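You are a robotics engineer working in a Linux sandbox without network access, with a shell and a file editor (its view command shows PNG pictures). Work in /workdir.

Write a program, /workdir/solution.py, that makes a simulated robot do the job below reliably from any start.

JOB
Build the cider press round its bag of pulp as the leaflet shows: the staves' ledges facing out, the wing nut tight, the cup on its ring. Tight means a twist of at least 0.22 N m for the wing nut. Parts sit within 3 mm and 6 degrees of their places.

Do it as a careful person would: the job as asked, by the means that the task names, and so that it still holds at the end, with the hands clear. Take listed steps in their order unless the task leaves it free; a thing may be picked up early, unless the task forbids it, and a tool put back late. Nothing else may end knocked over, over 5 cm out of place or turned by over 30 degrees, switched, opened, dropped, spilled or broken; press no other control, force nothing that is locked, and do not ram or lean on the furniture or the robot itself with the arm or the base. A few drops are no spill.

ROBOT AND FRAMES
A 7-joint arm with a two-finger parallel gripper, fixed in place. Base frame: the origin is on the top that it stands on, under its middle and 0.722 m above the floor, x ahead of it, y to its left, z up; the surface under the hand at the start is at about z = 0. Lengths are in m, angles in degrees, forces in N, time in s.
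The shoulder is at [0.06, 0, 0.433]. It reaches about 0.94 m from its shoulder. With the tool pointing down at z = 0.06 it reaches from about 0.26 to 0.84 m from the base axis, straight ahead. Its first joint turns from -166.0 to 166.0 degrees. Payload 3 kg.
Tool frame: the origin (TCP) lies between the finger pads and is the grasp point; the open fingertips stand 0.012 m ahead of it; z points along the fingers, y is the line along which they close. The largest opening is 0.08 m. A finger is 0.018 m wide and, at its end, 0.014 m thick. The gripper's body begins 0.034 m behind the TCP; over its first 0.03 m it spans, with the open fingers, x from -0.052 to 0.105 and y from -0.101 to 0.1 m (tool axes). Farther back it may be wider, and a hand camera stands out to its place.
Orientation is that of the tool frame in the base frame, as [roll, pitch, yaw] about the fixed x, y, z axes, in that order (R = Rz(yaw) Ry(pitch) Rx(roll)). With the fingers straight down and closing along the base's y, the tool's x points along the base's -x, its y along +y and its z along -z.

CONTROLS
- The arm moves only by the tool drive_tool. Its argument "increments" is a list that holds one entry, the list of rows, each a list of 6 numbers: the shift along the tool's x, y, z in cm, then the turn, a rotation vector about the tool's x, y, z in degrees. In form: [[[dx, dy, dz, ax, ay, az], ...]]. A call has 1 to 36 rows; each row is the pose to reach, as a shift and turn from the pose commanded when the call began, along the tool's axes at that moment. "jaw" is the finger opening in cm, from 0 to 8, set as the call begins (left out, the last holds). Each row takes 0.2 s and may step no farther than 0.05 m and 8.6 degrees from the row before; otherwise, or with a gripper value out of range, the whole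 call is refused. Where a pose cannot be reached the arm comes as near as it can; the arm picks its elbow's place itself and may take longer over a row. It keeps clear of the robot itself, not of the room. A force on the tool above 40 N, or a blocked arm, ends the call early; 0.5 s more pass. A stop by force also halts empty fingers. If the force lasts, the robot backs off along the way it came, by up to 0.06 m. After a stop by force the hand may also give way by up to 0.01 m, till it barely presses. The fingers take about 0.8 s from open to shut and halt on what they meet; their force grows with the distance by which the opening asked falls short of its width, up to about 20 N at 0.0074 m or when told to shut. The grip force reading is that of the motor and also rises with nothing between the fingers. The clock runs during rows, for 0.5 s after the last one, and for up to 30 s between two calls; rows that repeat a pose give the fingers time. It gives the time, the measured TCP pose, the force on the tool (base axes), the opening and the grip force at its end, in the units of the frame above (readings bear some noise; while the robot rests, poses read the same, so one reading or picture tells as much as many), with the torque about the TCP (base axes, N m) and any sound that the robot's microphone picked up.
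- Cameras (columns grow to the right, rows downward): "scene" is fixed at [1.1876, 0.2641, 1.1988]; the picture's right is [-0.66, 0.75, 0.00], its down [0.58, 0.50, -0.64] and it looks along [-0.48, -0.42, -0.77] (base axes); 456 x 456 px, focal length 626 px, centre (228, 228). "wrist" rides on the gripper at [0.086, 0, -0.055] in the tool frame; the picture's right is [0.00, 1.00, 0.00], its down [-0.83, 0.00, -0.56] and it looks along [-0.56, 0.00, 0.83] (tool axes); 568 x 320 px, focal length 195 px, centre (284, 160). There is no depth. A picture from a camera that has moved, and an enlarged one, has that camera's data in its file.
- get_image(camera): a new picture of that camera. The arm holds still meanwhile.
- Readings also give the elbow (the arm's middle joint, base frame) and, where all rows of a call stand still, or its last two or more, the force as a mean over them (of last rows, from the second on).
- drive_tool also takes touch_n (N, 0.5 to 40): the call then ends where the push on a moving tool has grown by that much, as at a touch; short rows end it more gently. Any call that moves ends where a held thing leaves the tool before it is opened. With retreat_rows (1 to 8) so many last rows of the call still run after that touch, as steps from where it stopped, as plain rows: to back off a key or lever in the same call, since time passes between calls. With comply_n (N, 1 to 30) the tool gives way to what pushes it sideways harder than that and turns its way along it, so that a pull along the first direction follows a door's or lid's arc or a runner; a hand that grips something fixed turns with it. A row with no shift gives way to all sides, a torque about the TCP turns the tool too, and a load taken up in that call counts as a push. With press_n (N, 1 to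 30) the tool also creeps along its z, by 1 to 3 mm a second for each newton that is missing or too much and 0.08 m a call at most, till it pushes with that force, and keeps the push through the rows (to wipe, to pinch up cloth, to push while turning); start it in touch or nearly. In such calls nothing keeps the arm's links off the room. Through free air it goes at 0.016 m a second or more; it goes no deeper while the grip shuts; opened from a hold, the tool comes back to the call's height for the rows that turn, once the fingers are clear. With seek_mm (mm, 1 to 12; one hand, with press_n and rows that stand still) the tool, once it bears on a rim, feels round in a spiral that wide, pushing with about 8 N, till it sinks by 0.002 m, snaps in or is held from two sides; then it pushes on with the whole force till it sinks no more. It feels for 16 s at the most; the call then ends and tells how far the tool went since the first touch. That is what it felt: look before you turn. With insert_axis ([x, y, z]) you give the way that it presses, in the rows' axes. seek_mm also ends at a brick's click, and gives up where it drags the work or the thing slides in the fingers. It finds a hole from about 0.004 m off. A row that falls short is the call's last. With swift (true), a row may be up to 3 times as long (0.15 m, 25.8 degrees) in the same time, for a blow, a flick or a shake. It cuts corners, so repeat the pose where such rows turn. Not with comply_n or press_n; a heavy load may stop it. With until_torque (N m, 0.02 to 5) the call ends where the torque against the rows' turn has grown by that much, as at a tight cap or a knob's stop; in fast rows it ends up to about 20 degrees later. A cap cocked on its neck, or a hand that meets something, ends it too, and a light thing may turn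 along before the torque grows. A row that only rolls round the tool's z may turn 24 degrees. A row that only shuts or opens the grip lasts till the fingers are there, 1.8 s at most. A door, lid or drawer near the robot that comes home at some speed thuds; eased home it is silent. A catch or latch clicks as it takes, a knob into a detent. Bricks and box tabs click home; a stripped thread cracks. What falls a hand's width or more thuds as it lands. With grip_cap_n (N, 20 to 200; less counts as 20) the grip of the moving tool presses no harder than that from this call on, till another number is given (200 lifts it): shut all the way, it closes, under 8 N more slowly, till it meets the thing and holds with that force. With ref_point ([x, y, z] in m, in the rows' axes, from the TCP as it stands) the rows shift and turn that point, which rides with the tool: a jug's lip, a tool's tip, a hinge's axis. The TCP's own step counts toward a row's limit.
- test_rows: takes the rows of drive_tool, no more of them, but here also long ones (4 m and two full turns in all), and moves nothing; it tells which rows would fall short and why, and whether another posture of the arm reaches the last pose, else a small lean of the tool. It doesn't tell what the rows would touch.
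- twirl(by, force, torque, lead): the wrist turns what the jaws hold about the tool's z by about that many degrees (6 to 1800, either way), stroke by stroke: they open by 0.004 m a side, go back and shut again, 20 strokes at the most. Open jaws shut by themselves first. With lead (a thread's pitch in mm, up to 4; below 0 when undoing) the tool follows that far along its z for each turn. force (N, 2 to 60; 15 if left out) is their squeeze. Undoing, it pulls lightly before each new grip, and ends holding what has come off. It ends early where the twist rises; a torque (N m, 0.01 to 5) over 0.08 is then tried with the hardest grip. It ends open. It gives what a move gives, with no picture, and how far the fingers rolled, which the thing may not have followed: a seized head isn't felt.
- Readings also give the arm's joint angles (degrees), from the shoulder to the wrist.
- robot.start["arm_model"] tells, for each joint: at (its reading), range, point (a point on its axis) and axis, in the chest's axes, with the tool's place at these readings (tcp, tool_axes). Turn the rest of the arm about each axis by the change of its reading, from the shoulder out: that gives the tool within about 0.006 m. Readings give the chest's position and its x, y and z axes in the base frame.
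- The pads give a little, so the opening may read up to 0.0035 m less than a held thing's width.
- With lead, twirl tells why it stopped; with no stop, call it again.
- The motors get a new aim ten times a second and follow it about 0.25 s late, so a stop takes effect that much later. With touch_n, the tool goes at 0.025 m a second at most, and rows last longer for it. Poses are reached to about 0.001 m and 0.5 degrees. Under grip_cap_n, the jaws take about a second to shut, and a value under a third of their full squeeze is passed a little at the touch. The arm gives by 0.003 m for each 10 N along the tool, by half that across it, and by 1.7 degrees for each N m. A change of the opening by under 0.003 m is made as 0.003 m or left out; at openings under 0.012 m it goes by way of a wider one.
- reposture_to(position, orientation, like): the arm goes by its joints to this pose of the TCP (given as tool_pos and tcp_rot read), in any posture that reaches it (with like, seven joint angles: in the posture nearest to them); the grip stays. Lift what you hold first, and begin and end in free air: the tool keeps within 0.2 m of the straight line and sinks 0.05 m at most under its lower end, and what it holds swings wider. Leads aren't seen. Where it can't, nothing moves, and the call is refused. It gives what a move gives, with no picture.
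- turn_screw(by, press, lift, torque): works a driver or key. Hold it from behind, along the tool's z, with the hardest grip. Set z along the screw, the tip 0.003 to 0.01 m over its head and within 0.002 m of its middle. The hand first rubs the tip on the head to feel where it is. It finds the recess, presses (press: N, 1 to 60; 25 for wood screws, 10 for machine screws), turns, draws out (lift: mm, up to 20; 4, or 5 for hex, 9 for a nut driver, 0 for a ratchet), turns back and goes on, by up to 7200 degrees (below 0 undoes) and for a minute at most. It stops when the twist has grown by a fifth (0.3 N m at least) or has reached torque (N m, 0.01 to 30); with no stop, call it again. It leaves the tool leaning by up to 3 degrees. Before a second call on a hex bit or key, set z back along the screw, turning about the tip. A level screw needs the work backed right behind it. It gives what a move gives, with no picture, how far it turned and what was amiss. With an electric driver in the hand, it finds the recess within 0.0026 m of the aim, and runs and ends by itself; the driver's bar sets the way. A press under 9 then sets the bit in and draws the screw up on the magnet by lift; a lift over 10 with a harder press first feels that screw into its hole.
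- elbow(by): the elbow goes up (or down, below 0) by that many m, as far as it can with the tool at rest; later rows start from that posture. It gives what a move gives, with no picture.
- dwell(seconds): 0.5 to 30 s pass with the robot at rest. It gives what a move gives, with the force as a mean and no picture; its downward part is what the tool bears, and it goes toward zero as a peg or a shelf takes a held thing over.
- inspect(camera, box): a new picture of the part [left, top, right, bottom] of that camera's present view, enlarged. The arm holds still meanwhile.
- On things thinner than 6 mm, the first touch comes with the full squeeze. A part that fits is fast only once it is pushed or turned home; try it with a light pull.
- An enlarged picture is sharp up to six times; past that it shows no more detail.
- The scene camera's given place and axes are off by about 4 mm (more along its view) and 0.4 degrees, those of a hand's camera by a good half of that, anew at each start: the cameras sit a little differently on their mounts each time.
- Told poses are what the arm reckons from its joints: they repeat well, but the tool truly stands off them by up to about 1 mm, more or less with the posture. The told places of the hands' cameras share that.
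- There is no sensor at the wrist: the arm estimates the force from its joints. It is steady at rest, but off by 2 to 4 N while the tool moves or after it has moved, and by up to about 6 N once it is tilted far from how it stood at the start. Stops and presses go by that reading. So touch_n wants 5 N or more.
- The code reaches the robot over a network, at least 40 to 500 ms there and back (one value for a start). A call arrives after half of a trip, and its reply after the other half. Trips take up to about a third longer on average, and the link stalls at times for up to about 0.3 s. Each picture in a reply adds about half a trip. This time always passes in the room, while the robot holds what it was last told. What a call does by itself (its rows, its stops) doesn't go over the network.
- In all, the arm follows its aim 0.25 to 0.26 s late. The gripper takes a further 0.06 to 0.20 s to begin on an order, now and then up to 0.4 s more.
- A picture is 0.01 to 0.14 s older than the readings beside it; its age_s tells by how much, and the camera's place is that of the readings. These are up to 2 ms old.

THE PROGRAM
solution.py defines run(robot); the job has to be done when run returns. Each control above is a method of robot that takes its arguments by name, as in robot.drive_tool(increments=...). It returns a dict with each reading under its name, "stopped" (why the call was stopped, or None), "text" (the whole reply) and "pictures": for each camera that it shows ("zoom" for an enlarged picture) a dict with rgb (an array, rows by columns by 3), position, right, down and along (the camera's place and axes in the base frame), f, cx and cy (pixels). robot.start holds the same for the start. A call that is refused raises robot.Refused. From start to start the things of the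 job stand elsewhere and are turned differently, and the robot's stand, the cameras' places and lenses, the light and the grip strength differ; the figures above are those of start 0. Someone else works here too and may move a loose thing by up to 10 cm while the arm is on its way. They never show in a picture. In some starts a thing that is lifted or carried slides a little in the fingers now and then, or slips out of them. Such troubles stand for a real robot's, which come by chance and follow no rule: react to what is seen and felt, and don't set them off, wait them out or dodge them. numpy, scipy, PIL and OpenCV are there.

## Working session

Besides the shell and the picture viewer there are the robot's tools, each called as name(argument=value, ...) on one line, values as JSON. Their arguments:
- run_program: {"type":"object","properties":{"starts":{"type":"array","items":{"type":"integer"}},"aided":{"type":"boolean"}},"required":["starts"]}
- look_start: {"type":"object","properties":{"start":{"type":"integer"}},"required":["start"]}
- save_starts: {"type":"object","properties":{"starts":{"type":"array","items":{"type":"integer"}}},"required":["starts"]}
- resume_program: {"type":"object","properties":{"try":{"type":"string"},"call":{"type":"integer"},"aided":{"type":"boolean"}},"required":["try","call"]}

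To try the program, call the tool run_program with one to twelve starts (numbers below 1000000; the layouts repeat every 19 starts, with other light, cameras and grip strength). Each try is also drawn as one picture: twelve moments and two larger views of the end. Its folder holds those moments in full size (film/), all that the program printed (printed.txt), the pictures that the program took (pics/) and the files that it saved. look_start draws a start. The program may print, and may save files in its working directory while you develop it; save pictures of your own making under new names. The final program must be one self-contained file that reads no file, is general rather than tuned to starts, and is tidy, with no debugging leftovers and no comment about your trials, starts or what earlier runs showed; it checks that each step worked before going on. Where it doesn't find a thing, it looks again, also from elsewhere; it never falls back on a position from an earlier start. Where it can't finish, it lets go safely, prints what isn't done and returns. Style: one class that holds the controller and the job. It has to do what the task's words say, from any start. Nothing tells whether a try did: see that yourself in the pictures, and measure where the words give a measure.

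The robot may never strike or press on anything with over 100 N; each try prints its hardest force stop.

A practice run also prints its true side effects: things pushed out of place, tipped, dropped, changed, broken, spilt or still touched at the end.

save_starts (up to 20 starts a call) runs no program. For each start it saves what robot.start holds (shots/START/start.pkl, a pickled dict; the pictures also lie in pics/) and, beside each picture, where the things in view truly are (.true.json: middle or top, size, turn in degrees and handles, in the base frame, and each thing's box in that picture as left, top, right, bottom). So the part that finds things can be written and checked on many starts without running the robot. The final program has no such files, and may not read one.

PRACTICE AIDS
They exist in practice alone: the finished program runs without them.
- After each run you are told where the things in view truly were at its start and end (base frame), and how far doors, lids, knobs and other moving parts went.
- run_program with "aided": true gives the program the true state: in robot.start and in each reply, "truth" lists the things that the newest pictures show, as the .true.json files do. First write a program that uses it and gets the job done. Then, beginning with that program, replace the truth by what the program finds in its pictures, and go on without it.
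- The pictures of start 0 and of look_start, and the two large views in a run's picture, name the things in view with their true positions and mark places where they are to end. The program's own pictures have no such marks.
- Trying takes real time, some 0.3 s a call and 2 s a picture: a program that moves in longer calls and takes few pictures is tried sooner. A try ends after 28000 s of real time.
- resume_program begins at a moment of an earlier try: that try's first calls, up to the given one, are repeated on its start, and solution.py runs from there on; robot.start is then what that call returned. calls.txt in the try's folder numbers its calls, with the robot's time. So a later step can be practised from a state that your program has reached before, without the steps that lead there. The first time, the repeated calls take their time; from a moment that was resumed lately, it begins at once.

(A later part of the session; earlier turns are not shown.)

```bash
cd /workdir; cat > /tmp/e2.py <<'EOF'
import sys; sys.path.insert(0,'/workdir/dev')
from ed import *
c='p6_control'
sub(c,'PITCH, STROKE, TIGHT = 1.6 * MM, (-80, 100), 0.4','PITCH, STROKE, TIGHT = 1.6 * MM, (-80, 100), 0.45')
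sub(c,'self.caution, self.failed = 1.0, []','self.caution, self.failed, self.shunned, self.tight = 1.0, [], [], False')
sub(c,'''                if options:
                    return
''','''                if options:
                    return
                self.shunned.append(poses[-1] if poses else part[-1])
''')
sub(c,'''            if not splits:
                raise Mishap(f"the arm refused a posture: {refusal}") from refusal
            self.swing_to((self.joints + joints) / 2, splits - 1)
            self.swing_to(joints, splits - 1)
            return
        self.above = None
''','''            if splits:
                self.swing_to((self.joints + joints) / 2, splits - 1)
                self.swing_to(joints, splits - 1)
            else:
                self.move(*link_poses(np.linspace(self.joints, joints, 6))[1:, 7], stride=0.015, swing=5)
                self.above = self.aim
            return
''')
sub(c,'''        except self.robot.Refused as refusal:
            log("refused", self.joints, joints, refusal)''','''        except self.robot.Refused:
            log("refused", self.joints, joints, splits)''')
sub(c,'''        angles = Rotation.from_matrix(target[:3, :3]).as_euler("xyz", degrees=True)
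''','''        angles, self.above = Rotation.from_matrix(target[:3, :3]).as_euler("xyz", degrees=True), None
''')
sub(c,'''        self.aim = self.above = target if arrived else self.tool
        if not arrived:
''','''        self.aim = self.above = target if arrived else self.tool
        if not arrived:
            self.shunned.append(target)
''')
sub(c,'''        return np.minimum.reduce([self.room(balls, BALL_SIZE, clutter), to_column, to_arm.min((1, 2)), to_wrist.min((1, 2)) + 0.02])''',
'''        to_itself = np.minimum(to_column, to_arm.min((1, 2))) - 0.014 * self.caution
        return np.minimum.reduce([self.room(balls, BALL_SIZE, clutter), to_itself, to_wrist.min((1, 2)) + 0.02])''')
sub('p7_plan','''        if self.air(tools[0][None], clutter)[0] > 0.01 * self.caution - 0.014:
''','''        shunned = any(np.less(gap(tool, other), (0.02, 12)).all() for tool in tools for other in self.shunned)
        if not shunned and self.air(tools[0][None], clutter)[0] > 0.01 * self.caution - 0.014:
''')
j='p8_job'
cut(j,'    def confirm(','    def look_round(','''    def confirm(self, thing, views=None, bias=1.3, within=0.012):
        """Measures a loose part, by default from where the hand is, and notes if it is not there."""
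        views = views or [self.snap(corners_of(thing), 0.02)]
        fit = examine(thing, views, self.others(thing), self.mat, self.random, bias)
        log("  confirm", thing.name, show(fit.pose), "moved", gap(thing.pose, fit.pose), "support", fit.support, fit.evidence)
        log_view("confirm", views[-1], [fit], self.others(thing))
        last, evidence = edge_support(fit, views[-1:], self.others(thing))
        thing.lost = (fit.support < LIKELY or last < 0.25 and evidence > 20 or sinking(fit, self.mat) > 0.003
                      or np.linalg.norm(middle_of(fit) - middle_of(thing)) > within)
        thing.pose = thing.pose if thing.lost else fit.pose

''')
sub('p5_find','''def grounded(thing, mat):''','''def sinking(thing, mat):
    """How far the thing reaches into the ground."""
    points = carry(thing.pose, thing.shape.skin)
    return (ground(mat, points, -0.002) - points[:, 2]).max()


def grounded(thing, mat):''')
sub('p5_find','''    points = carry(at, thing.shape.skin)
    lift = (ground(mat, points, -0.002) - points[:, 2]).max()
''','''    lift = sinking(make_thing(thing.name, at), mat)
''')
sub(j,'''        for back in (0.04, 0.02):
            views.append(self.snap(corners_of(thing), 0.02))
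            self.confirm(thing, views)
''','''        for back, within in ((0.04, 0.012), (0.02, 0.004)):
            views.append(self.snap(corners_of(thing), 0.02))
            self.confirm(thing, views, within=within)
''')
sub(j,'''        if self.feel(shift(z=-0.005) @ start, 0.002) > 0.012:
            raise Mishap(f"the fingers met something on their way to a {thing.name}")
''','''        if self.feel(shift(z=-0.005) @ start, 0.002) > 0.012 or not self.stopped:
            raise Mishap(f"the fingers did not come to rest on a {thing.name}")
''')
sub(j,'''        self.move(shift(z=0.006) @ self.aim, self.above)
        self.confirm(thing)''','''        self.move(shift(z=0.006) @ self.aim, self.above)
        self.confirm(thing)''')
cut(j,'    def find_again(','    def measure_stand(','''    def occupant(self, seat):
        return next((t for t in self.things if t.seat is seat), None)

    def note_seat(self, part):
        """Notes in which seat, if in any, the part now sits as it should."""
        part.seat = None
        for seat in LEAFLET:
            if seat.name == part.name and not part.lost and not self.occupant(seat):
                part.seat = seat if np.less(misfit(self.stand.pose, seat, part.pose), (0.0025, 5)).all() else part.seat

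    def look_near(self, thing, known):
        """Looks from four sides for a thing: where it was, in its seats, and on the ground all round."""
        centre = pose(middle_of(thing) * (X + Y))
        points, guesses = carry(centre, lathe((130, 20), sides=8) * MM), [thing.pose]
        if gap(centre, self.stand.pose)[0] < 0.2:
            points = np.r_[points, carry(self.stand.pose, TRAY)]
            guesses += [self.stand.pose @ seat.pose for seat in LEAFLET if seat.name == thing.name and not self.occupant(seat)]
        views = self.views_round(points, range(45, 360, 90), thing.shape.radius / 2, 0.42)
        found = find_parts({thing.name: 1}, views, lattice(centre, 0.18, 0.18, CELL), known, self.mat, self.random)
        fits = [examine(make_thing(thing.name, guess), views, known, self.mat, self.random) for guess in guesses]
        log("  search near", thing.name, len(views), [(show(t.pose), t.support) for t in found], [t.support for t in fits])
        found = best_apart(found + [t for t in fits if not any(overlap(t, other) for other in known)], 1, LIKELY)
        log_views("search", views, found, known)
        return found

    def look_everywhere(self, name, known):
        for _ in range(2):
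            views = self.survey(0.04)
            found = find_parts({name: 1}, views, self.table_cells(), known, self.mat, self.random)
            log("  search all", name, len(views), [(show(t.pose), t.support) for t in found])
            if found:
                return found
        raise Impasse(f"a {name} is not to be found")

    def find_again(self, thing):
        """Looks for a lost thing round where it was, and then over the whole table."""
        known = [t for t in self.others(thing) if not t.lost and not (t.seat and thing is self.stand)]
        thing.seat = None
        self.put(thing, (self.look_near(thing, known) or self.look_everywhere(thing.name, known))[0].pose)
        thing.lost = False
        self.tell_ends(thing)
        self.note_seat(thing)

''')
sub(j,'''            counts = {name: count - sum(t.name == name for t in self.things) for name, (count, _) in PARTS.items()}
            wanted = {name: (count, PARTS[name][1]) for name, count in counts.items() if count}
''','''            counts = {name: count - sum(t.name == name for t in self.things) for name, (count, _) in PARTS.items()}
            wanted = {name: count for name, count in counts.items() if count}
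''')
sub('p5_find','''(name: count and rests)."""''','''(name: count)."""''')
sub('p5_find','''    for name, (count, rests) in wanted.items():''','''    for name, count in wanted.items():''')
sub('p5_find','''propose(name, rests, planes, cells, 30)''','''propose(name, PARTS[name][1], planes, cells, 30)''')
cut(j,'    def start_nut(','    def deliver(','''    def start_nut(self, way):
        """Sets the nut on the spindle with the wrist wound back, and turns it into the thread."""
        self.move(*self.rolls(STROKE[0] - 90 - self.joints[6]), swing=8)
        self.above, yaw = self.aim, bearing((inverse(self.stand.pose) @ self.aim @ self.hold)[:3, 0])
        self.insert([pose(place[:3, 3]) @ turn(Z, yaw) for place in way])
        self.wind()

    def wind(self):
        """Turns the gripped nut on to the end of the wrist's stroke; whether it is felt to be tight.

        The twist reads roughly, so it has to pass TIGHT at rest twice, with a small turn between.
        """
        probes = felt = 0
        while felt < 2 and self.joints[6] < STROKE[1] + (12 if probes else -5):
            if probes:
                self.move(*self.rolls(3, PITCH))
            else:
                self.move(*self.rolls(min(45, STROKE[1] - self.joints[6]), PITCH), swing=3.1, until_torque=TIGHT)
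            log("    turned", bool(self.stopped), self.force, self.torque, self.joints[6], self.width)
            felt = felt + 1 if self.torque[2] > TIGHT else 0
            probes = 3 if self.stopped or felt else max(probes - 1, 0)
        return felt == 2

    def tighten(self, nut):
        """Turns the nut down by its hub, half a turn at a time, till it bears on the disc and is tight."""
        grip = next(grip for grip in grips_for(nut.name) if grip.final)
        for _ in range(24):
            self.move(*self.rolls(STROKE[0] - self.joints[6]), swing=8)
            self.above = self.aim
            self.check_seat(nut, [make_thing(nut.name, nut.pose @ turn(Z, lag)) for lag in (0, -15, -30, -45, 15)], 6)
            tool = min((nut.pose @ turn(Z, a) @ grip.pose for a in (0, 180)), key=lambda t: gap(t, self.aim)[1])
            self.jaws(0.04)
            self.move(tool @ shift(z=-0.03), tool @ shift(z=-0.008), stride=0.008)
            if self.feel(tool, 0.003, 8) > 0.003:
                raise Mishap("the fingers met something on their way to the wing nut")
            self.jaws(0)
            self.tight = abs(self.width - grip.width) < 0.004 and self.wind()
            nut.pose = self.aim @ inverse(tool) @ nut.pose
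            self.jaws(0.04)
            self.move(self.aim @ shift(z=-0.03), stride=0.008)
            if self.tight:
                return
        raise Impasse("the wing nut does not come tight")

    def check_seat(self, part, guesses, yaw=2):
        """Measures the part where it was put; it has to sit as it should."""
        self.measure_stand()
        view = self.snap(corners_of(part))
        fits = [refit(t, [view], self.others(part), leeway(1.5, 1, 0.7, yaw), self.random) for t in guesses]
        fit = max(fits, key=lambda t: t.support * (1.5 if t is fits[0] else 1))
        log_view("seat", view, [fit], self.others(part))
        part.pose, part.lost = fit.pose, fit.support < 0.3 and fit.evidence > 10
        self.note_seat(part)
        log("  in seat", show(inverse(self.stand.pose) @ fit.pose), part.seat and misfit(self.stand.pose, part.seat, fit.pose), [t.support for t in fits], fit.evidence)
        if not part.seat:
            part.lost = True
            raise Mishap(f"a {part.name} does not sit as it should")

''')
sub(j,'''        self.check_seat(part, seat)

''','''        self.check_seat(part, likenesses(make_thing(part.name, part.pose)))

''')
cut(j,'    def recover(',None,'''    def draw_back(self):
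        """Takes the hand back into free air."""
        if self.held:
            self.jaws(0)
        if self.above is not None and gap(self.aim, self.above)[0] > 0.002:
            self.move(self.above, stride=0.01, touch_n=15)

    def recover(self):
        """Draws the hand back and finds again whatever was lost from sight or from the fingers."""
        self.draw_back()
        for thing in self.others():
            if thing.lost:
                self.find_again(thing)

    def candidates(self, name, last):
        """The loose parts of that name: the one last moved, then those farthest from the robot."""
        if not any(t.name == name for t in self.loose()):
            self.things += self.look_everywhere(name, self.others())
            self.tell_ends(self.things[-1])
        return sorted((t for t in self.loose() if t.name == name),
                      key=lambda t: (not (last and t is last.thing), -np.linalg.norm(t.pose[:2, 3])))

    def fill(self, seat):
        """Brings a part to that seat, in as many moves and attempts as it takes."""
        move, self.failed, self.shunned, setbacks = None, [], [], 0
        for _ in range(24):
            try:
                self.recover()
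                if not self.held and not self.occupant(seat):
                    move, setbacks = self.plan(self.candidates(seat.name, move), seat, move), 0
                    log_move(self, move, seat)
                    self.take(move) if move.goal else self.drag(move)
                if self.held:
                    self.deliver(move.goal if setbacks < 4 else None, seat)
                if self.occupant(seat) and seat.name == "wing nut" and not self.tight:
                    self.tighten(self.occupant(seat))
                if self.occupant(seat):
                    return
            except Mishap as mishap:
                print(f"Setback: {mishap}.")
                setbacks += 1
                if move and move.goal and not self.held and not move.thing.lost:
                    self.failed.append(move.grip)
        raise Impasse(f"no {seat.name} could be brought to its place")

    def inspect_press(self):
        """Measures the stand and all parts on it from four sides, and notes those that do not sit as they should."""
        views = self.views_round(carry(self.stand.pose, np.r_[TRAY, [(0.145, 0, 0.02)]]), range(0, 360, 90), distance=0.3)
        stand = refit(make_thing("stand", self.stand.pose), views, self.others(self.stand), leeway(1.5, 1, 0.2, 0.5), self.random)
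        self.put(self.stand, stand.pose)
        for part in [t for t in self.things if t.seat]:
            fit = refit(make_thing(part.name, part.pose), views, self.others(part), leeway(1.5, 1, 0.7, 2), self.random)
            log("  final", part.name, show(inverse(self.stand.pose) @ fit.pose), misfit(self.stand.pose, part.seat, fit.pose), fit.support, fit.evidence)
            if fit.evidence > 40 and (fit.support < 0.15 or np.greater(misfit(self.stand.pose, part.seat, fit.pose), (0.003, 6)).any()):
                part.pose, part.seat, part.lost = fit.pose, None, True
        log_views("final", views, [t for t in self.things if t.seat], self.things)

    def build(self):
        self.take_stock()
        for seat in LEAFLET:
            self.fill(seat)
            log_state(self)
            log_truth(self, "block") if seat.name in ("block", "disc", "wing nut") else None
        self.inspect_press()
        self.fill(LEAFLET[-1])

    def let_go(self):
        """Sets down what is still in the fingers, on a free spot or else right under them, and draws back."""
        for attempt in range(4):
            try:
                self.draw_back()
                if self.held and attempt < 2:
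                    self.deliver(None, next(seat for seat in LEAFLET if seat.name == self.held.name))
                elif self.held:
                    self.feel(shift(z=-self.aim[2, 3]) @ self.aim, 0.005)
                    self.release(Record(back=0.08, opening=self.width + 0.012))
                return
            except (Mishap, Impasse, self.robot.Refused) as reason:
                print(f"Setback: {reason}.")

    def work(self):
        """Does the job, ends with the hand empty and clear, and tells what is not done."""
        try:
            self.build()
        except (Mishap, Impasse, self.robot.Refused) as reason:
            print(f"Stopped: {reason}.")
        self.let_go()
        missing = [f"{seat.name} not in its place" for seat in LEAFLET if not self.occupant(seat)]
        missing += ["wing nut not tight"] * (not self.tight)
        print("Not done: " + ", ".join(missing) + "." if missing else "The press is built and its wing nut is tight.")
        log_state(self)
        log_truth(self)


def run(robot):
    CiderPress(robot).work()
''')
sub(c,'''                self.tries = attempt
''','')
EOF
python3 /tmp/e2.py; grep -n "tries\|find_parts" dev/t_*.py dev/x_*.py | head; cat tools/plan_all.sh; cat dev/t_plan.py
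```

```text
dev/t_find.py:8:    F=find_parts(PARTS,V,cells,[mat,make_thing('pedestal',np.eye(4))],mat,rng)
dev/t_plan.py:9:    if V: print('   route',r and (c.tries,len(r),round(L),round(np.abs(J-c.joints).max())),'%.1fs'%t)
dev/t_plan.py:10:    c.joints=J; return '[NONE]' if r is None else '' if c.tries<40 else '[r%d,%d]'%(c.tries,len(r))
#!/bin/bash
cd /workdir; export OMP_NUM_THREADS=1 OPENBLAS_NUM_THREADS=1
printf '%s\n' ${@:-$(seq 0 18)} | timeout 570 xargs -P2 -n1 python3 dev/t_plan.py 2>&1 | sort -n
import sys; sys.path.insert(0,'/workdir/dev')
from devlib import *
G=load(*ALL); globals().update(G)
V='-v' in sys.argv
def tilt(T): return angle(T[:3,2],-Z)
def go(c,J):
    t=time.time(); r=c.route(c.joints,J,c.clutter()); t=time.time()-t
    L=r and np.abs(np.diff([c.joints,*r],axis=0)).max(1).sum()
    if V: print('   route',r and (c.tries,len(r),round(L),round(np.abs(J-c.joints).max())),'%.1fs'%t)
    c.joints=J; return '[NONE]' if r is None else '' if c.tries<40 else '[r%d,%d]'%(c.tries,len(r))
def dry(s,shake=None):
    st=pickle.load(open(f'shots/{s}/start.pkl','rb')); c=CiderPress(Record(start=st))
    F=[make_thing(*x) for x in pickle.load(open('data/found%d.pk'%s,'rb'))]
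    c.things+=F; c.mat=F[-1]; c.stand=F[0]; t0=time.time(); out=[]
    if shake: shake(c)
    c.joints=c.raised(c.joints,.1)
    for n,seat in enumerate(LEAFLET):
        txt=''; th=m=None
        for k in range(7):
            t1=time.time(); cand=sorted((t for t in c.loose() if t.name==seat.name),key=lambda t:(t is not th,-np.linalg.norm(t.pose[:2,3])))
            try: m=c.plan(cand,seat,m)
            except Impasse: th=cand[0]; txt+='FAIL%s'%th.pose[:3,3].round(2); break
            th=m.thing
            if c.caution<1: txt+='!%.1f'%c.caution
            if not m.goal:
                txt+='P'+go(c,m.joints[0]); c.joints=m.joints[0]; th.pose=m.end
                if V: print(seat.name,'PUSH',len(m.tools),'tilt %.0f'%(tilt(m.tools[0])),m.joints[1].round(),'%.1fs'%(time.time()-t1))
                continue
            d='%.0f/%.0f c%.1f+%.1f+%.1f r%.0f/%.1f'%(tilt(th.pose@m.grip.pose),tilt(m.goal.pose@m.grip.pose),m.grip.cost,m.pick.cost,m.drop.cost,m.pick.room*1e3,m.drop.room*1e3)
            if V: print(seat.name,'seat' if m.goal.seat else 'STAGE',d,'tcp',(m.grip.pose[:3,3]*1e3).round(),'open',m.pick.opening,m.drop.opening,m.pick.joints[1].round(),m.drop.joints[1].round(),'%.1fs'%(time.time()-t1))
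            txt+=go(c,m.pick.joints[0]); c.joints=m.pick.joints[-1]; c.held=th; c.hold=inverse(m.grip.pose); txt+=go(c,m.drop.joints[-1]); c.held=None; c.joints=m.drop.joints[0]
            th.pose=m.goal.pose; txt+=('>' if not m.goal.seat else '.')+('(%.0f)'%m.pick.cost if m.pick.cost>5 else '')+('{%.0f}'%m.drop.cost if m.drop.cost>7 else '')
            if m.goal.seat: break
        th.pose=c.stand.pose@seat.pose@shift(*c.random.normal(0,.0004,2)); th.seat=seat; out.append(seat.name[:2]+txt)
    print(s,'%.0fs'%(time.time()-t0),*out,flush=True)
if __name__=='__main__':
    for s in [int(a) for a in sys.argv[1:] if a!='-v']: dry(s)
```

```bash
cd /workdir; cat > /tmp/e3.py <<'EOF'
import sys; sys.path.insert(0,'/workdir/dev')
from ed import *
j='p8_job'
sub('p4b_grips','0.15 if seat.name == "wing nut"','0.05 if seat.name == "wing nut"')
sub(j,'for lag in (0, -15, -30, -45, 15)], 6)','for lag in (0, 15, 30, 45)], 6)')
sub(j,'''        grip = next(grip for grip in grips_for(nut.name) if grip.final)
        for _ in range(24):
''','''        grip = next(grip for grip in grips_for(nut.name) if grip.final)
        self.hover(nut.pose @ grip.pose, self.clutter(nut))
        for _ in range(24):
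''')
sub(j,'''    def tighten(self, nut):''','''    def hover(self, tool, clutter):
        """Takes the hand to the axis of that pose, unless it is there, at any roll."""
        if np.linalg.norm((inverse(tool) @ self.aim)[:2, 3]) > 0.01 or angle(tool[:3, 2], self.aim[:3, 2]) > 5:
            rows = [self.reach(clutter, tool @ shift(z=-0.06) @ turn(Z, a), tool @ turn(Z, a)) for a in range(0, 360, 30)]
            rows = [row for row in rows if row is not None]
            if not rows:
                raise Impasse("the wing nut is out of reach")
            self.travel(min(rows, key=lambda row: self.strain(row).max())[0])

    def tighten(self, nut):''')
s=open('/workdir/dev/t_plan.py').read()
s=s.replace("(c.tries,len(r)","(len(r)").replace("'' if c.tries<40 else '[r%d,%d]'%(c.tries,len(r))","'' if t<1.5 else '[r%.0fs,%d]'%(t,len(r))")
open('/workdir/dev/t_plan.py','w').write(s)
sub('t_find','find_parts(PARTS,','find_parts({k:v[0] for k,v in PARTS.items()},')
EOF
python3 /tmp/e3.py; python3 dev/build.py; tools/plan_all.sh
```

```text
1954 lines
                                                        ^^^^^^^
                                                        ^^^^^^^
                                                        ^^^^^^^
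                                                        ^^^^^^^
                                                        ^^^^^^^
                                                        ^^^^^^^
                                                        ^^^^^^^
                                                        ^^^^^^^
                                                        ^^^^^^^
                                                        ^^^^^^^
                                                        ^^^^^^^
                                                        ^^^^^^^
                                                        ^^^^^^^
                                                        ^^^^^^^
                                                        ^^^^^^^
                                                        ^^^^^^^
                                                        ^^^^^^^
                                                        ^^^^^^^
                                                        ^^^^^^^
                                                        ~~~^^^
                                                        ~~~^^^
                                                        ~~~^^^
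                                                        ~~~^^^
                                                        ~~~^^^
                                                        ~~~^^^
                                                        ~~~^^^
                                                        ~~~^^^
                                                        ~~~^^^
                                                        ~~~^^^
                                                        ~~~^^^
                                                        ~~~^^^
                                                        ~~~^^^
                                                        ~~~^^^
                                                        ~~~^^^
                                                        ~~~^^^
                                                        ~~~^^^
                                                        ~~~^^^
                                                        ~~~^^^
         ~~^^^^^^^^^^^^^^^^^^^^
         ~~^^^^^^^^^^^^^^^^^^^^
         ~~^^^^^^^^^^^^^^^^^^^^
         ~~^^^^^^^^^^^^^^^^^^^^
         ~~^^^^^^^^^^^^^^^^^^^^
         ~~^^^^^^^^^^^^^^^^^^^^
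         ~~^^^^^^^^^^^^^^^^^^^^
         ~~^^^^^^^^^^^^^^^^^^^^
         ~~^^^^^^^^^^^^^^^^^^^^
         ~~^^^^^^^^^^^^^^^^^^^^
         ~~^^^^^^^^^^^^^^^^^^^^
         ~~^^^^^^^^^^^^^^^^^^^^
         ~~^^^^^^^^^^^^^^^^^^^^
         ~~^^^^^^^^^^^^^^^^^^^^
         ~~^^^^^^^^^^^^^^^^^^^^
         ~~^^^^^^^^^^^^^^^^^^^^
         ~~^^^^^^^^^^^^^^^^^^^^
         ~~^^^^^^^^^^^^^^^^^^^^
         ~~^^^^^^^^^^^^^^^^^^^^
    c.joints=J; return '[NONE]' if r is None else '' if c.tries<40 else '[r%d,%d]'%(len(r))
    c.joints=J; return '[NONE]' if r is None else '' if c.tries<40 else '[r%d,%d]'%(len(r))
    c.joints=J; return '[NONE]' if r is None else '' if c.tries<40 else '[r%d,%d]'%(len(r))
    c.joints=J; return '[NONE]' if r is None else '' if c.tries<40 else '[r%d,%d]'%(len(r))
    c.joints=J; return '[NONE]' if r is None else '' if c.tries<40 else '[r%d,%d]'%(len(r))
    c.joints=J; return '[NONE]' if r is None else '' if c.tries<40 else '[r%d,%d]'%(len(r))
    c.joints=J; return '[NONE]' if r is None else '' if c.tries<40 else '[r%d,%d]'%(len(r))
    c.joints=J; return '[NONE]' if r is None else '' if c.tries<40 else '[r%d,%d]'%(len(r))
    c.joints=J; return '[NONE]' if r is None else '' if c.tries<40 else '[r%d,%d]'%(len(r))
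    c.joints=J; return '[NONE]' if r is None else '' if c.tries<40 else '[r%d,%d]'%(len(r))
    c.joints=J; return '[NONE]' if r is None else '' if c.tries<40 else '[r%d,%d]'%(len(r))
    c.joints=J; return '[NONE]' if r is None else '' if c.tries<40 else '[r%d,%d]'%(len(r))
    c.joints=J; return '[NONE]' if r is None else '' if c.tries<40 else '[r%d,%d]'%(len(r))
    c.joints=J; return '[NONE]' if r is None else '' if c.tries<40 else '[r%d,%d]'%(len(r))
    c.joints=J; return '[NONE]' if r is None else '' if c.tries<40 else '[r%d,%d]'%(len(r))
    c.joints=J; return '[NONE]' if r is None else '' if c.tries<40 else '[r%d,%d]'%(len(r))
    c.joints=J; return '[NONE]' if r is None else '' if c.tries<40 else '[r%d,%d]'%(len(r))
    c.joints=J; return '[NONE]' if r is None else '' if c.tries<40 else '[r%d,%d]'%(len(r))
    c.joints=J; return '[NONE]' if r is None else '' if c.tries<40 else '[r%d,%d]'%(len(r))
    for s in [int(a) for a in sys.argv[1:] if a!='-v']: dry(s)
    for s in [int(a) for a in sys.argv[1:] if a!='-v']: dry(s)
    for s in [int(a) for a in sys.argv[1:] if a!='-v']: dry(s)
    for s in [int(a) for a in sys.argv[1:] if a!='-v']: dry(s)
    for s in [int(a) for a in sys.argv[1:] if a!='-v']: dry(s)
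    for s in [int(a) for a in sys.argv[1:] if a!='-v']: dry(s)
    for s in [int(a) for a in sys.argv[1:] if a!='-v']: dry(s)
    for s in [int(a) for a in sys.argv[1:] if a!='-v']: dry(s)
    for s in [int(a) for a in sys.argv[1:] if a!='-v']: dry(s)
    for s in [int(a) for a in sys.argv[1:] if a!='-v']: dry(s)
    for s in [int(a) for a in sys.argv[1:] if a!='-v']: dry(s)
    for s in [int(a) for a in sys.argv[1:] if a!='-v']: dry(s)
    for s in [int(a) for a in sys.argv[1:] if a!='-v']: dry(s)
    for s in [int(a) for a in sys.argv[1:] if a!='-v']: dry(s)
    for s in [int(a) for a in sys.argv[1:] if a!='-v']: dry(s)
    for s in [int(a) for a in sys.argv[1:] if a!='-v']: dry(s)
    for s in [int(a) for a in sys.argv[1:] if a!='-v']: dry(s)
    for s in [int(a) for a in sys.argv[1:] if a!='-v']: dry(s)
    for s in [int(a) for a in sys.argv[1:] if a!='-v']: dry(s)
    txt+=go(c,m.pick.joints[0]); c.joints=m.pick.joints[-1]; c.held=th; c.hold=inverse(m.grip.pose); txt+=go(c,m.drop.joints[-1]); c.held=None; c.joints=m.drop.joints[0]
    txt+=go(c,m.pick.joints[0]); c.joints=m.pick.joints[-1]; c.held=th; c.hold=inverse(m.grip.pose); txt+=go(c,m.drop.joints[-1]); c.held=None; c.joints=m.drop.joints[0]
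    txt+=go(c,m.pick.joints[0]); c.joints=m.pick.joints[-1]; c.held=th; c.hold=inverse(m.grip.pose); txt+=go(c,m.drop.joints[-1]); c.held=None; c.joints=m.drop.joints[0]
    txt+=go(c,m.pick.joints[0]); c.joints=m.pick.joints[-1]; c.held=th; c.hold=inverse(m.grip.pose); txt+=go(c,m.drop.joints[-1]); c.held=None; c.joints=m.drop.joints[0]
    txt+=go(c,m.pick.joints[0]); c.joints=m.pick.joints[-1]; c.held=th; c.hold=inverse(m.grip.pose); txt+=go(c,m.drop.joints[-1]); c.held=None; c.joints=m.drop.joints[0]
    txt+=go(c,m.pick.joints[0]); c.joints=m.pick.joints[-1]; c.held=th; c.hold=inverse(m.grip.pose); txt+=go(c,m.drop.joints[-1]); c.held=None; c.joints=m.drop.joints[0]
    txt+=go(c,m.pick.joints[0]); c.joints=m.pick.joints[-1]; c.held=th; c.hold=inverse(m.grip.pose); txt+=go(c,m.drop.joints[-1]); c.held=None; c.joints=m.drop.joints[0]
    txt+=go(c,m.pick.joints[0]); c.joints=m.pick.joints[-1]; c.held=th; c.hold=inverse(m.grip.pose); txt+=go(c,m.drop.joints[-1]); c.held=None; c.joints=m.drop.joints[0]
    txt+=go(c,m.pick.joints[0]); c.joints=m.pick.joints[-1]; c.held=th; c.hold=inverse(m.grip.pose); txt+=go(c,m.drop.joints[-1]); c.held=None; c.joints=m.drop.joints[0]
    txt+=go(c,m.pick.joints[0]); c.joints=m.pick.joints[-1]; c.held=th; c.hold=inverse(m.grip.pose); txt+=go(c,m.drop.joints[-1]); c.held=None; c.joints=m.drop.joints[0]
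    txt+=go(c,m.pick.joints[0]); c.joints=m.pick.joints[-1]; c.held=th; c.hold=inverse(m.grip.pose); txt+=go(c,m.drop.joints[-1]); c.held=None; c.joints=m.drop.joints[0]
    txt+=go(c,m.pick.joints[0]); c.joints=m.pick.joints[-1]; c.held=th; c.hold=inverse(m.grip.pose); txt+=go(c,m.drop.joints[-1]); c.held=None; c.joints=m.drop.joints[0]
    txt+=go(c,m.pick.joints[0]); c.joints=m.pick.joints[-1]; c.held=th; c.hold=inverse(m.grip.pose); txt+=go(c,m.drop.joints[-1]); c.held=None; c.joints=m.drop.joints[0]
    txt+=go(c,m.pick.joints[0]); c.joints=m.pick.joints[-1]; c.held=th; c.hold=inverse(m.grip.pose); txt+=go(c,m.drop.joints[-1]); c.held=None; c.joints=m.drop.joints[0]
    txt+=go(c,m.pick.joints[0]); c.joints=m.pick.joints[-1]; c.held=th; c.hold=inverse(m.grip.pose); txt+=go(c,m.drop.joints[-1]); c.held=None; c.joints=m.drop.joints[0]
    txt+=go(c,m.pick.joints[0]); c.joints=m.pick.joints[-1]; c.held=th; c.hold=inverse(m.grip.pose); txt+=go(c,m.drop.joints[-1]); c.held=None; c.joints=m.drop.joints[0]
    txt+=go(c,m.pick.joints[0]); c.joints=m.pick.joints[-1]; c.held=th; c.hold=inverse(m.grip.pose); txt+=go(c,m.drop.joints[-1]); c.held=None; c.joints=m.drop.joints[0]
    txt+=go(c,m.pick.joints[0]); c.joints=m.pick.joints[-1]; c.held=th; c.hold=inverse(m.grip.pose); txt+=go(c,m.drop.joints[-1]); c.held=None; c.joints=m.drop.joints[0]
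    txt+=go(c,m.pick.joints[0]); c.joints=m.pick.joints[-1]; c.held=th; c.hold=inverse(m.grip.pose); txt+=go(c,m.drop.joints[-1]); c.held=None; c.joints=m.drop.joints[0]
  File "/workdir/dev/t_plan.py", line 10, in go
  File "/workdir/dev/t_plan.py", line 10, in go
  File "/workdir/dev/t_plan.py", line 10, in go
  File "/workdir/dev/t_plan.py", line 10, in go
  File "/workdir/dev/t_plan.py", line 10, in go
  File "/workdir/dev/t_plan.py", line 10, in go
  File "/workdir/dev/t_plan.py", line 10, in go
  File "/workdir/dev/t_plan.py", line 10, in go
  File "/workdir/dev/t_plan.py", line 10, in go
  File "/workdir/dev/t_plan.py", line 10, in go
  File "/workdir/dev/t_plan.py", line 10, in go
  File "/workdir/dev/t_plan.py", line 10, in go
  File "/workdir/dev/t_plan.py", line 10, in go
  File "/workdir/dev/t_plan.py", line 10, in go
  File "/workdir/dev/t_plan.py", line 10, in go
  File "/workdir/dev/t_plan.py", line 10, in go
  File "/workdir/dev/t_plan.py", line 10, in go
  File "/workdir/dev/t_plan.py", line 10, in go
  File "/workdir/dev/t_plan.py", line 10, in go
  File "/workdir/dev/t_plan.py", line 31, in dry
  File "/workdir/dev/t_plan.py", line 31, in dry
  File "/workdir/dev/t_plan.py", line 31, in dry
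  File "/workdir/dev/t_plan.py", line 31, in dry
  File "/workdir/dev/t_plan.py", line 31, in dry
  File "/workdir/dev/t_plan.py", line 31, in dry
  File "/workdir/dev/t_plan.py", line 31, in dry
  File "/workdir/dev/t_plan.py", line 31, in dry
  File "/workdir/dev/t_plan.py", line 31, in dry
  File "/workdir/dev/t_plan.py", line 31, in dry
  File "/workdir/dev/t_plan.py", line 31, in dry
  File "/workdir/dev/t_plan.py", line 31, in dry
  File "/workdir/dev/t_plan.py", line 31, in dry
  File "/workdir/dev/t_plan.py", line 31, in dry
  File "/workdir/dev/t_plan.py", line 31, in dry
  File "/workdir/dev/t_plan.py", line 31, in dry
  File "/workdir/dev/t_plan.py", line 31, in dry
  File "/workdir/dev/t_plan.py", line 31, in dry
  File "/workdir/dev/t_plan.py", line 31, in dry
  File "/workdir/dev/t_plan.py", line 37, in <module>
  File "/workdir/dev/t_plan.py", line 37, in <module>
  File "/workdir/dev/t_plan.py", line 37, in <module>
  File "/workdir/dev/t_plan.py", line 37, in <module>
  File "/workdir/dev/t_plan.py", line 37, in <module>
  File "/workdir/dev/t_plan.py", line 37, in <module>
  File "/workdir/dev/t_plan.py", line 37, in <module>
  File "/workdir/dev/t_plan.py", line 37, in <module>
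  File "/workdir/dev/t_plan.py", line 37, in <module>
  File "/workdir/dev/t_plan.py", line 37, in <module>
  File "/workdir/dev/t_plan.py", line 37, in <module>
  File "/workdir/dev/t_plan.py", line 37, in <module>
  File "/workdir/dev/t_plan.py", line 37, in <module>
  File "/workdir/dev/t_plan.py", line 37, in <module>
  File "/workdir/dev/t_plan.py", line 37, in <module>
  File "/workdir/dev/t_plan.py", line 37, in <module>
  File "/workdir/dev/t_plan.py", line 37, in <module>
  File "/workdir/dev/t_plan.py", line 37, in <module>
  File "/workdir/dev/t_plan.py", line 37, in <module>
AttributeError: 'CiderPress' object has no attribute 'tries'
AttributeError: 'CiderPress' object has no attribute 'tries'
AttributeError: 'CiderPress' object has no attribute 'tries'
AttributeError: 'CiderPress' object has no attribute 'tries'
AttributeError: 'CiderPress' object has no attribute 'tries'
AttributeError: 'CiderPress' object has no attribute 'tries'
AttributeError: 'CiderPress' object has no attribute 'tries'
AttributeError: 'CiderPress' object has no attribute 'tries'
AttributeError: 'CiderPress' object has no attribute 'tries'
AttributeError: 'CiderPress' object has no attribute 'tries'
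AttributeError: 'CiderPress' object has no attribute 'tries'
AttributeError: 'CiderPress' object has no attribute 'tries'
AttributeError: 'CiderPress' object has no attribute 'tries'
AttributeError: 'CiderPress' object has no attribute 'tries'
AttributeError: 'CiderPress' object has no attribute 'tries'
AttributeError: 'CiderPress' object has no attribute 'tries'
AttributeError: 'CiderPress' object has no attribute 'tries'
AttributeError: 'CiderPress' object has no attribute 'tries'
AttributeError: 'CiderPress' object has no attribute 'tries'
Traceback (most recent call last):
Traceback (most recent call last):
Traceback (most recent call last):
Traceback (most recent call last):
Traceback (most recent call last):
Traceback (most recent call last):
Traceback (most recent call last):
Traceback (most recent call last):
Traceback (most recent call last):
Traceback (most recent call last):
Traceback (most recent call last):
Traceback (most recent call last):
Traceback (most recent call last):
Traceback (most recent call last):
Traceback (most recent call last):
Traceback (most recent call last):
Traceback (most recent call last):
Traceback (most recent call last):
Traceback (most recent call last):
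```

```bash
cd /workdir; sed -i "s/'' if c.tries<40 else '\[r%d,%d\]'%(len(r))/'' if t<1.5 else '[r%.0fs,%d]'%(t,len(r))/" dev/t_plan.py; sed -i 's/| sort -n/| grep -E "^[0-9]|Error" | sort -n | uniq | cut -c1-220/' tools/plan_all.sh; tools/plan_all.sh
```

```text
0 41s st. st. st. st. st. st. st>>. st>. ho>. ha. ha>. bl. bl. di. wi. cu.
1 58s st. st. st. st. st. st>. st>. st>[r4s,3]. ho. ha. ha>. bl. blP. di. wi>. cu.
2 46s st. st. st. st. st[r2s,2]. st. st>. st. ho. ha.{8} haP. bl. bl. di. wi>. cu.
3 44s st. st. st. st. st. st. st>. st>. ho. ha. ha. bl. blP. di. wi. cu.
4 43s st. st. st. st. st. st. st>. st>. ho. ha. ha. blP. blP. di. wi. cu.
5 37s st. st. st. st. st>. st. st>. st>. ho. ha. ha. bl. blP. di. wi. cu.
6 50s st. st. st. st. st. st>. st>. st>. ho. ha. ha>. bl. blP. diP. wi. cu.
7 31s st. st. st. st. st. st. st. st>. ho. ha.{7} ha. bl. bl. di. wi>. cu.{10}
8 45s st. st. st. st. st. st>. st>. st>. ho. ha. ha>. bl. bl>. di. wi. cu.
9 61s st. st. st. st. st. st>. st>. st>>[NONE]. ho. ha. ha. blP. bl!0.6P[NONE]PP. di. wi>. cu.
10 67s st. st. st. st. st. st>. st>>. stP>>. ho. ha. ha. bl>. blPPP. diP. wi. cu.
11 40s st. st. st. st. st. st>. st>. st>. ho. ha. ha. bl. blP. di. wi. cu.
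12 70s st. st. st. st. st. st. st>. st>[r2s,3]. ho. ha. ha[r2s,4]. bl. bl!0.6PP. di. wi. cu.
13 58s st. st. st. st. st. st. st[NONE]. st. ho. ha. haP>. bl. blP. di.(7) wi. cu!0.3.
14 49s st. st. st. st. st>. st>. st>. st>>. ho. ha. ha>. bl. bl. di. wi. cu.
15 58s st. st. st. st. st>. st>. st>. st>. ho. ha. ha>. bl. blP. di.(7) wi. cu.
16 47s st. st. st. st. st. st. st>. st>. ho. ha>. ha>. bl. bl. di!0.6P. wi. cu.
17 47s st. st. st. st. st>. st>. st>. st>>. ho. ha. ha>. bl. bl!0.6.{8} di. wi. cu.
18 46s st. st. st. st. st. st. st>. st>>[r3s,3]. ho. ha. ha. bl. bl. di. wi>. cu.
```

```bash
cd /workdir; python3 - <<'EOF'
import sys; sys.path.insert(0,'/workdir/dev')
from ed import *
sub('p6_control','''        if route is None:
            raise''','''        if route is None:
            self.shunned.append(link_poses(joints)[7])
            raise''')
EOF
python3 dev/build.py
```

```text
1955 lines
```

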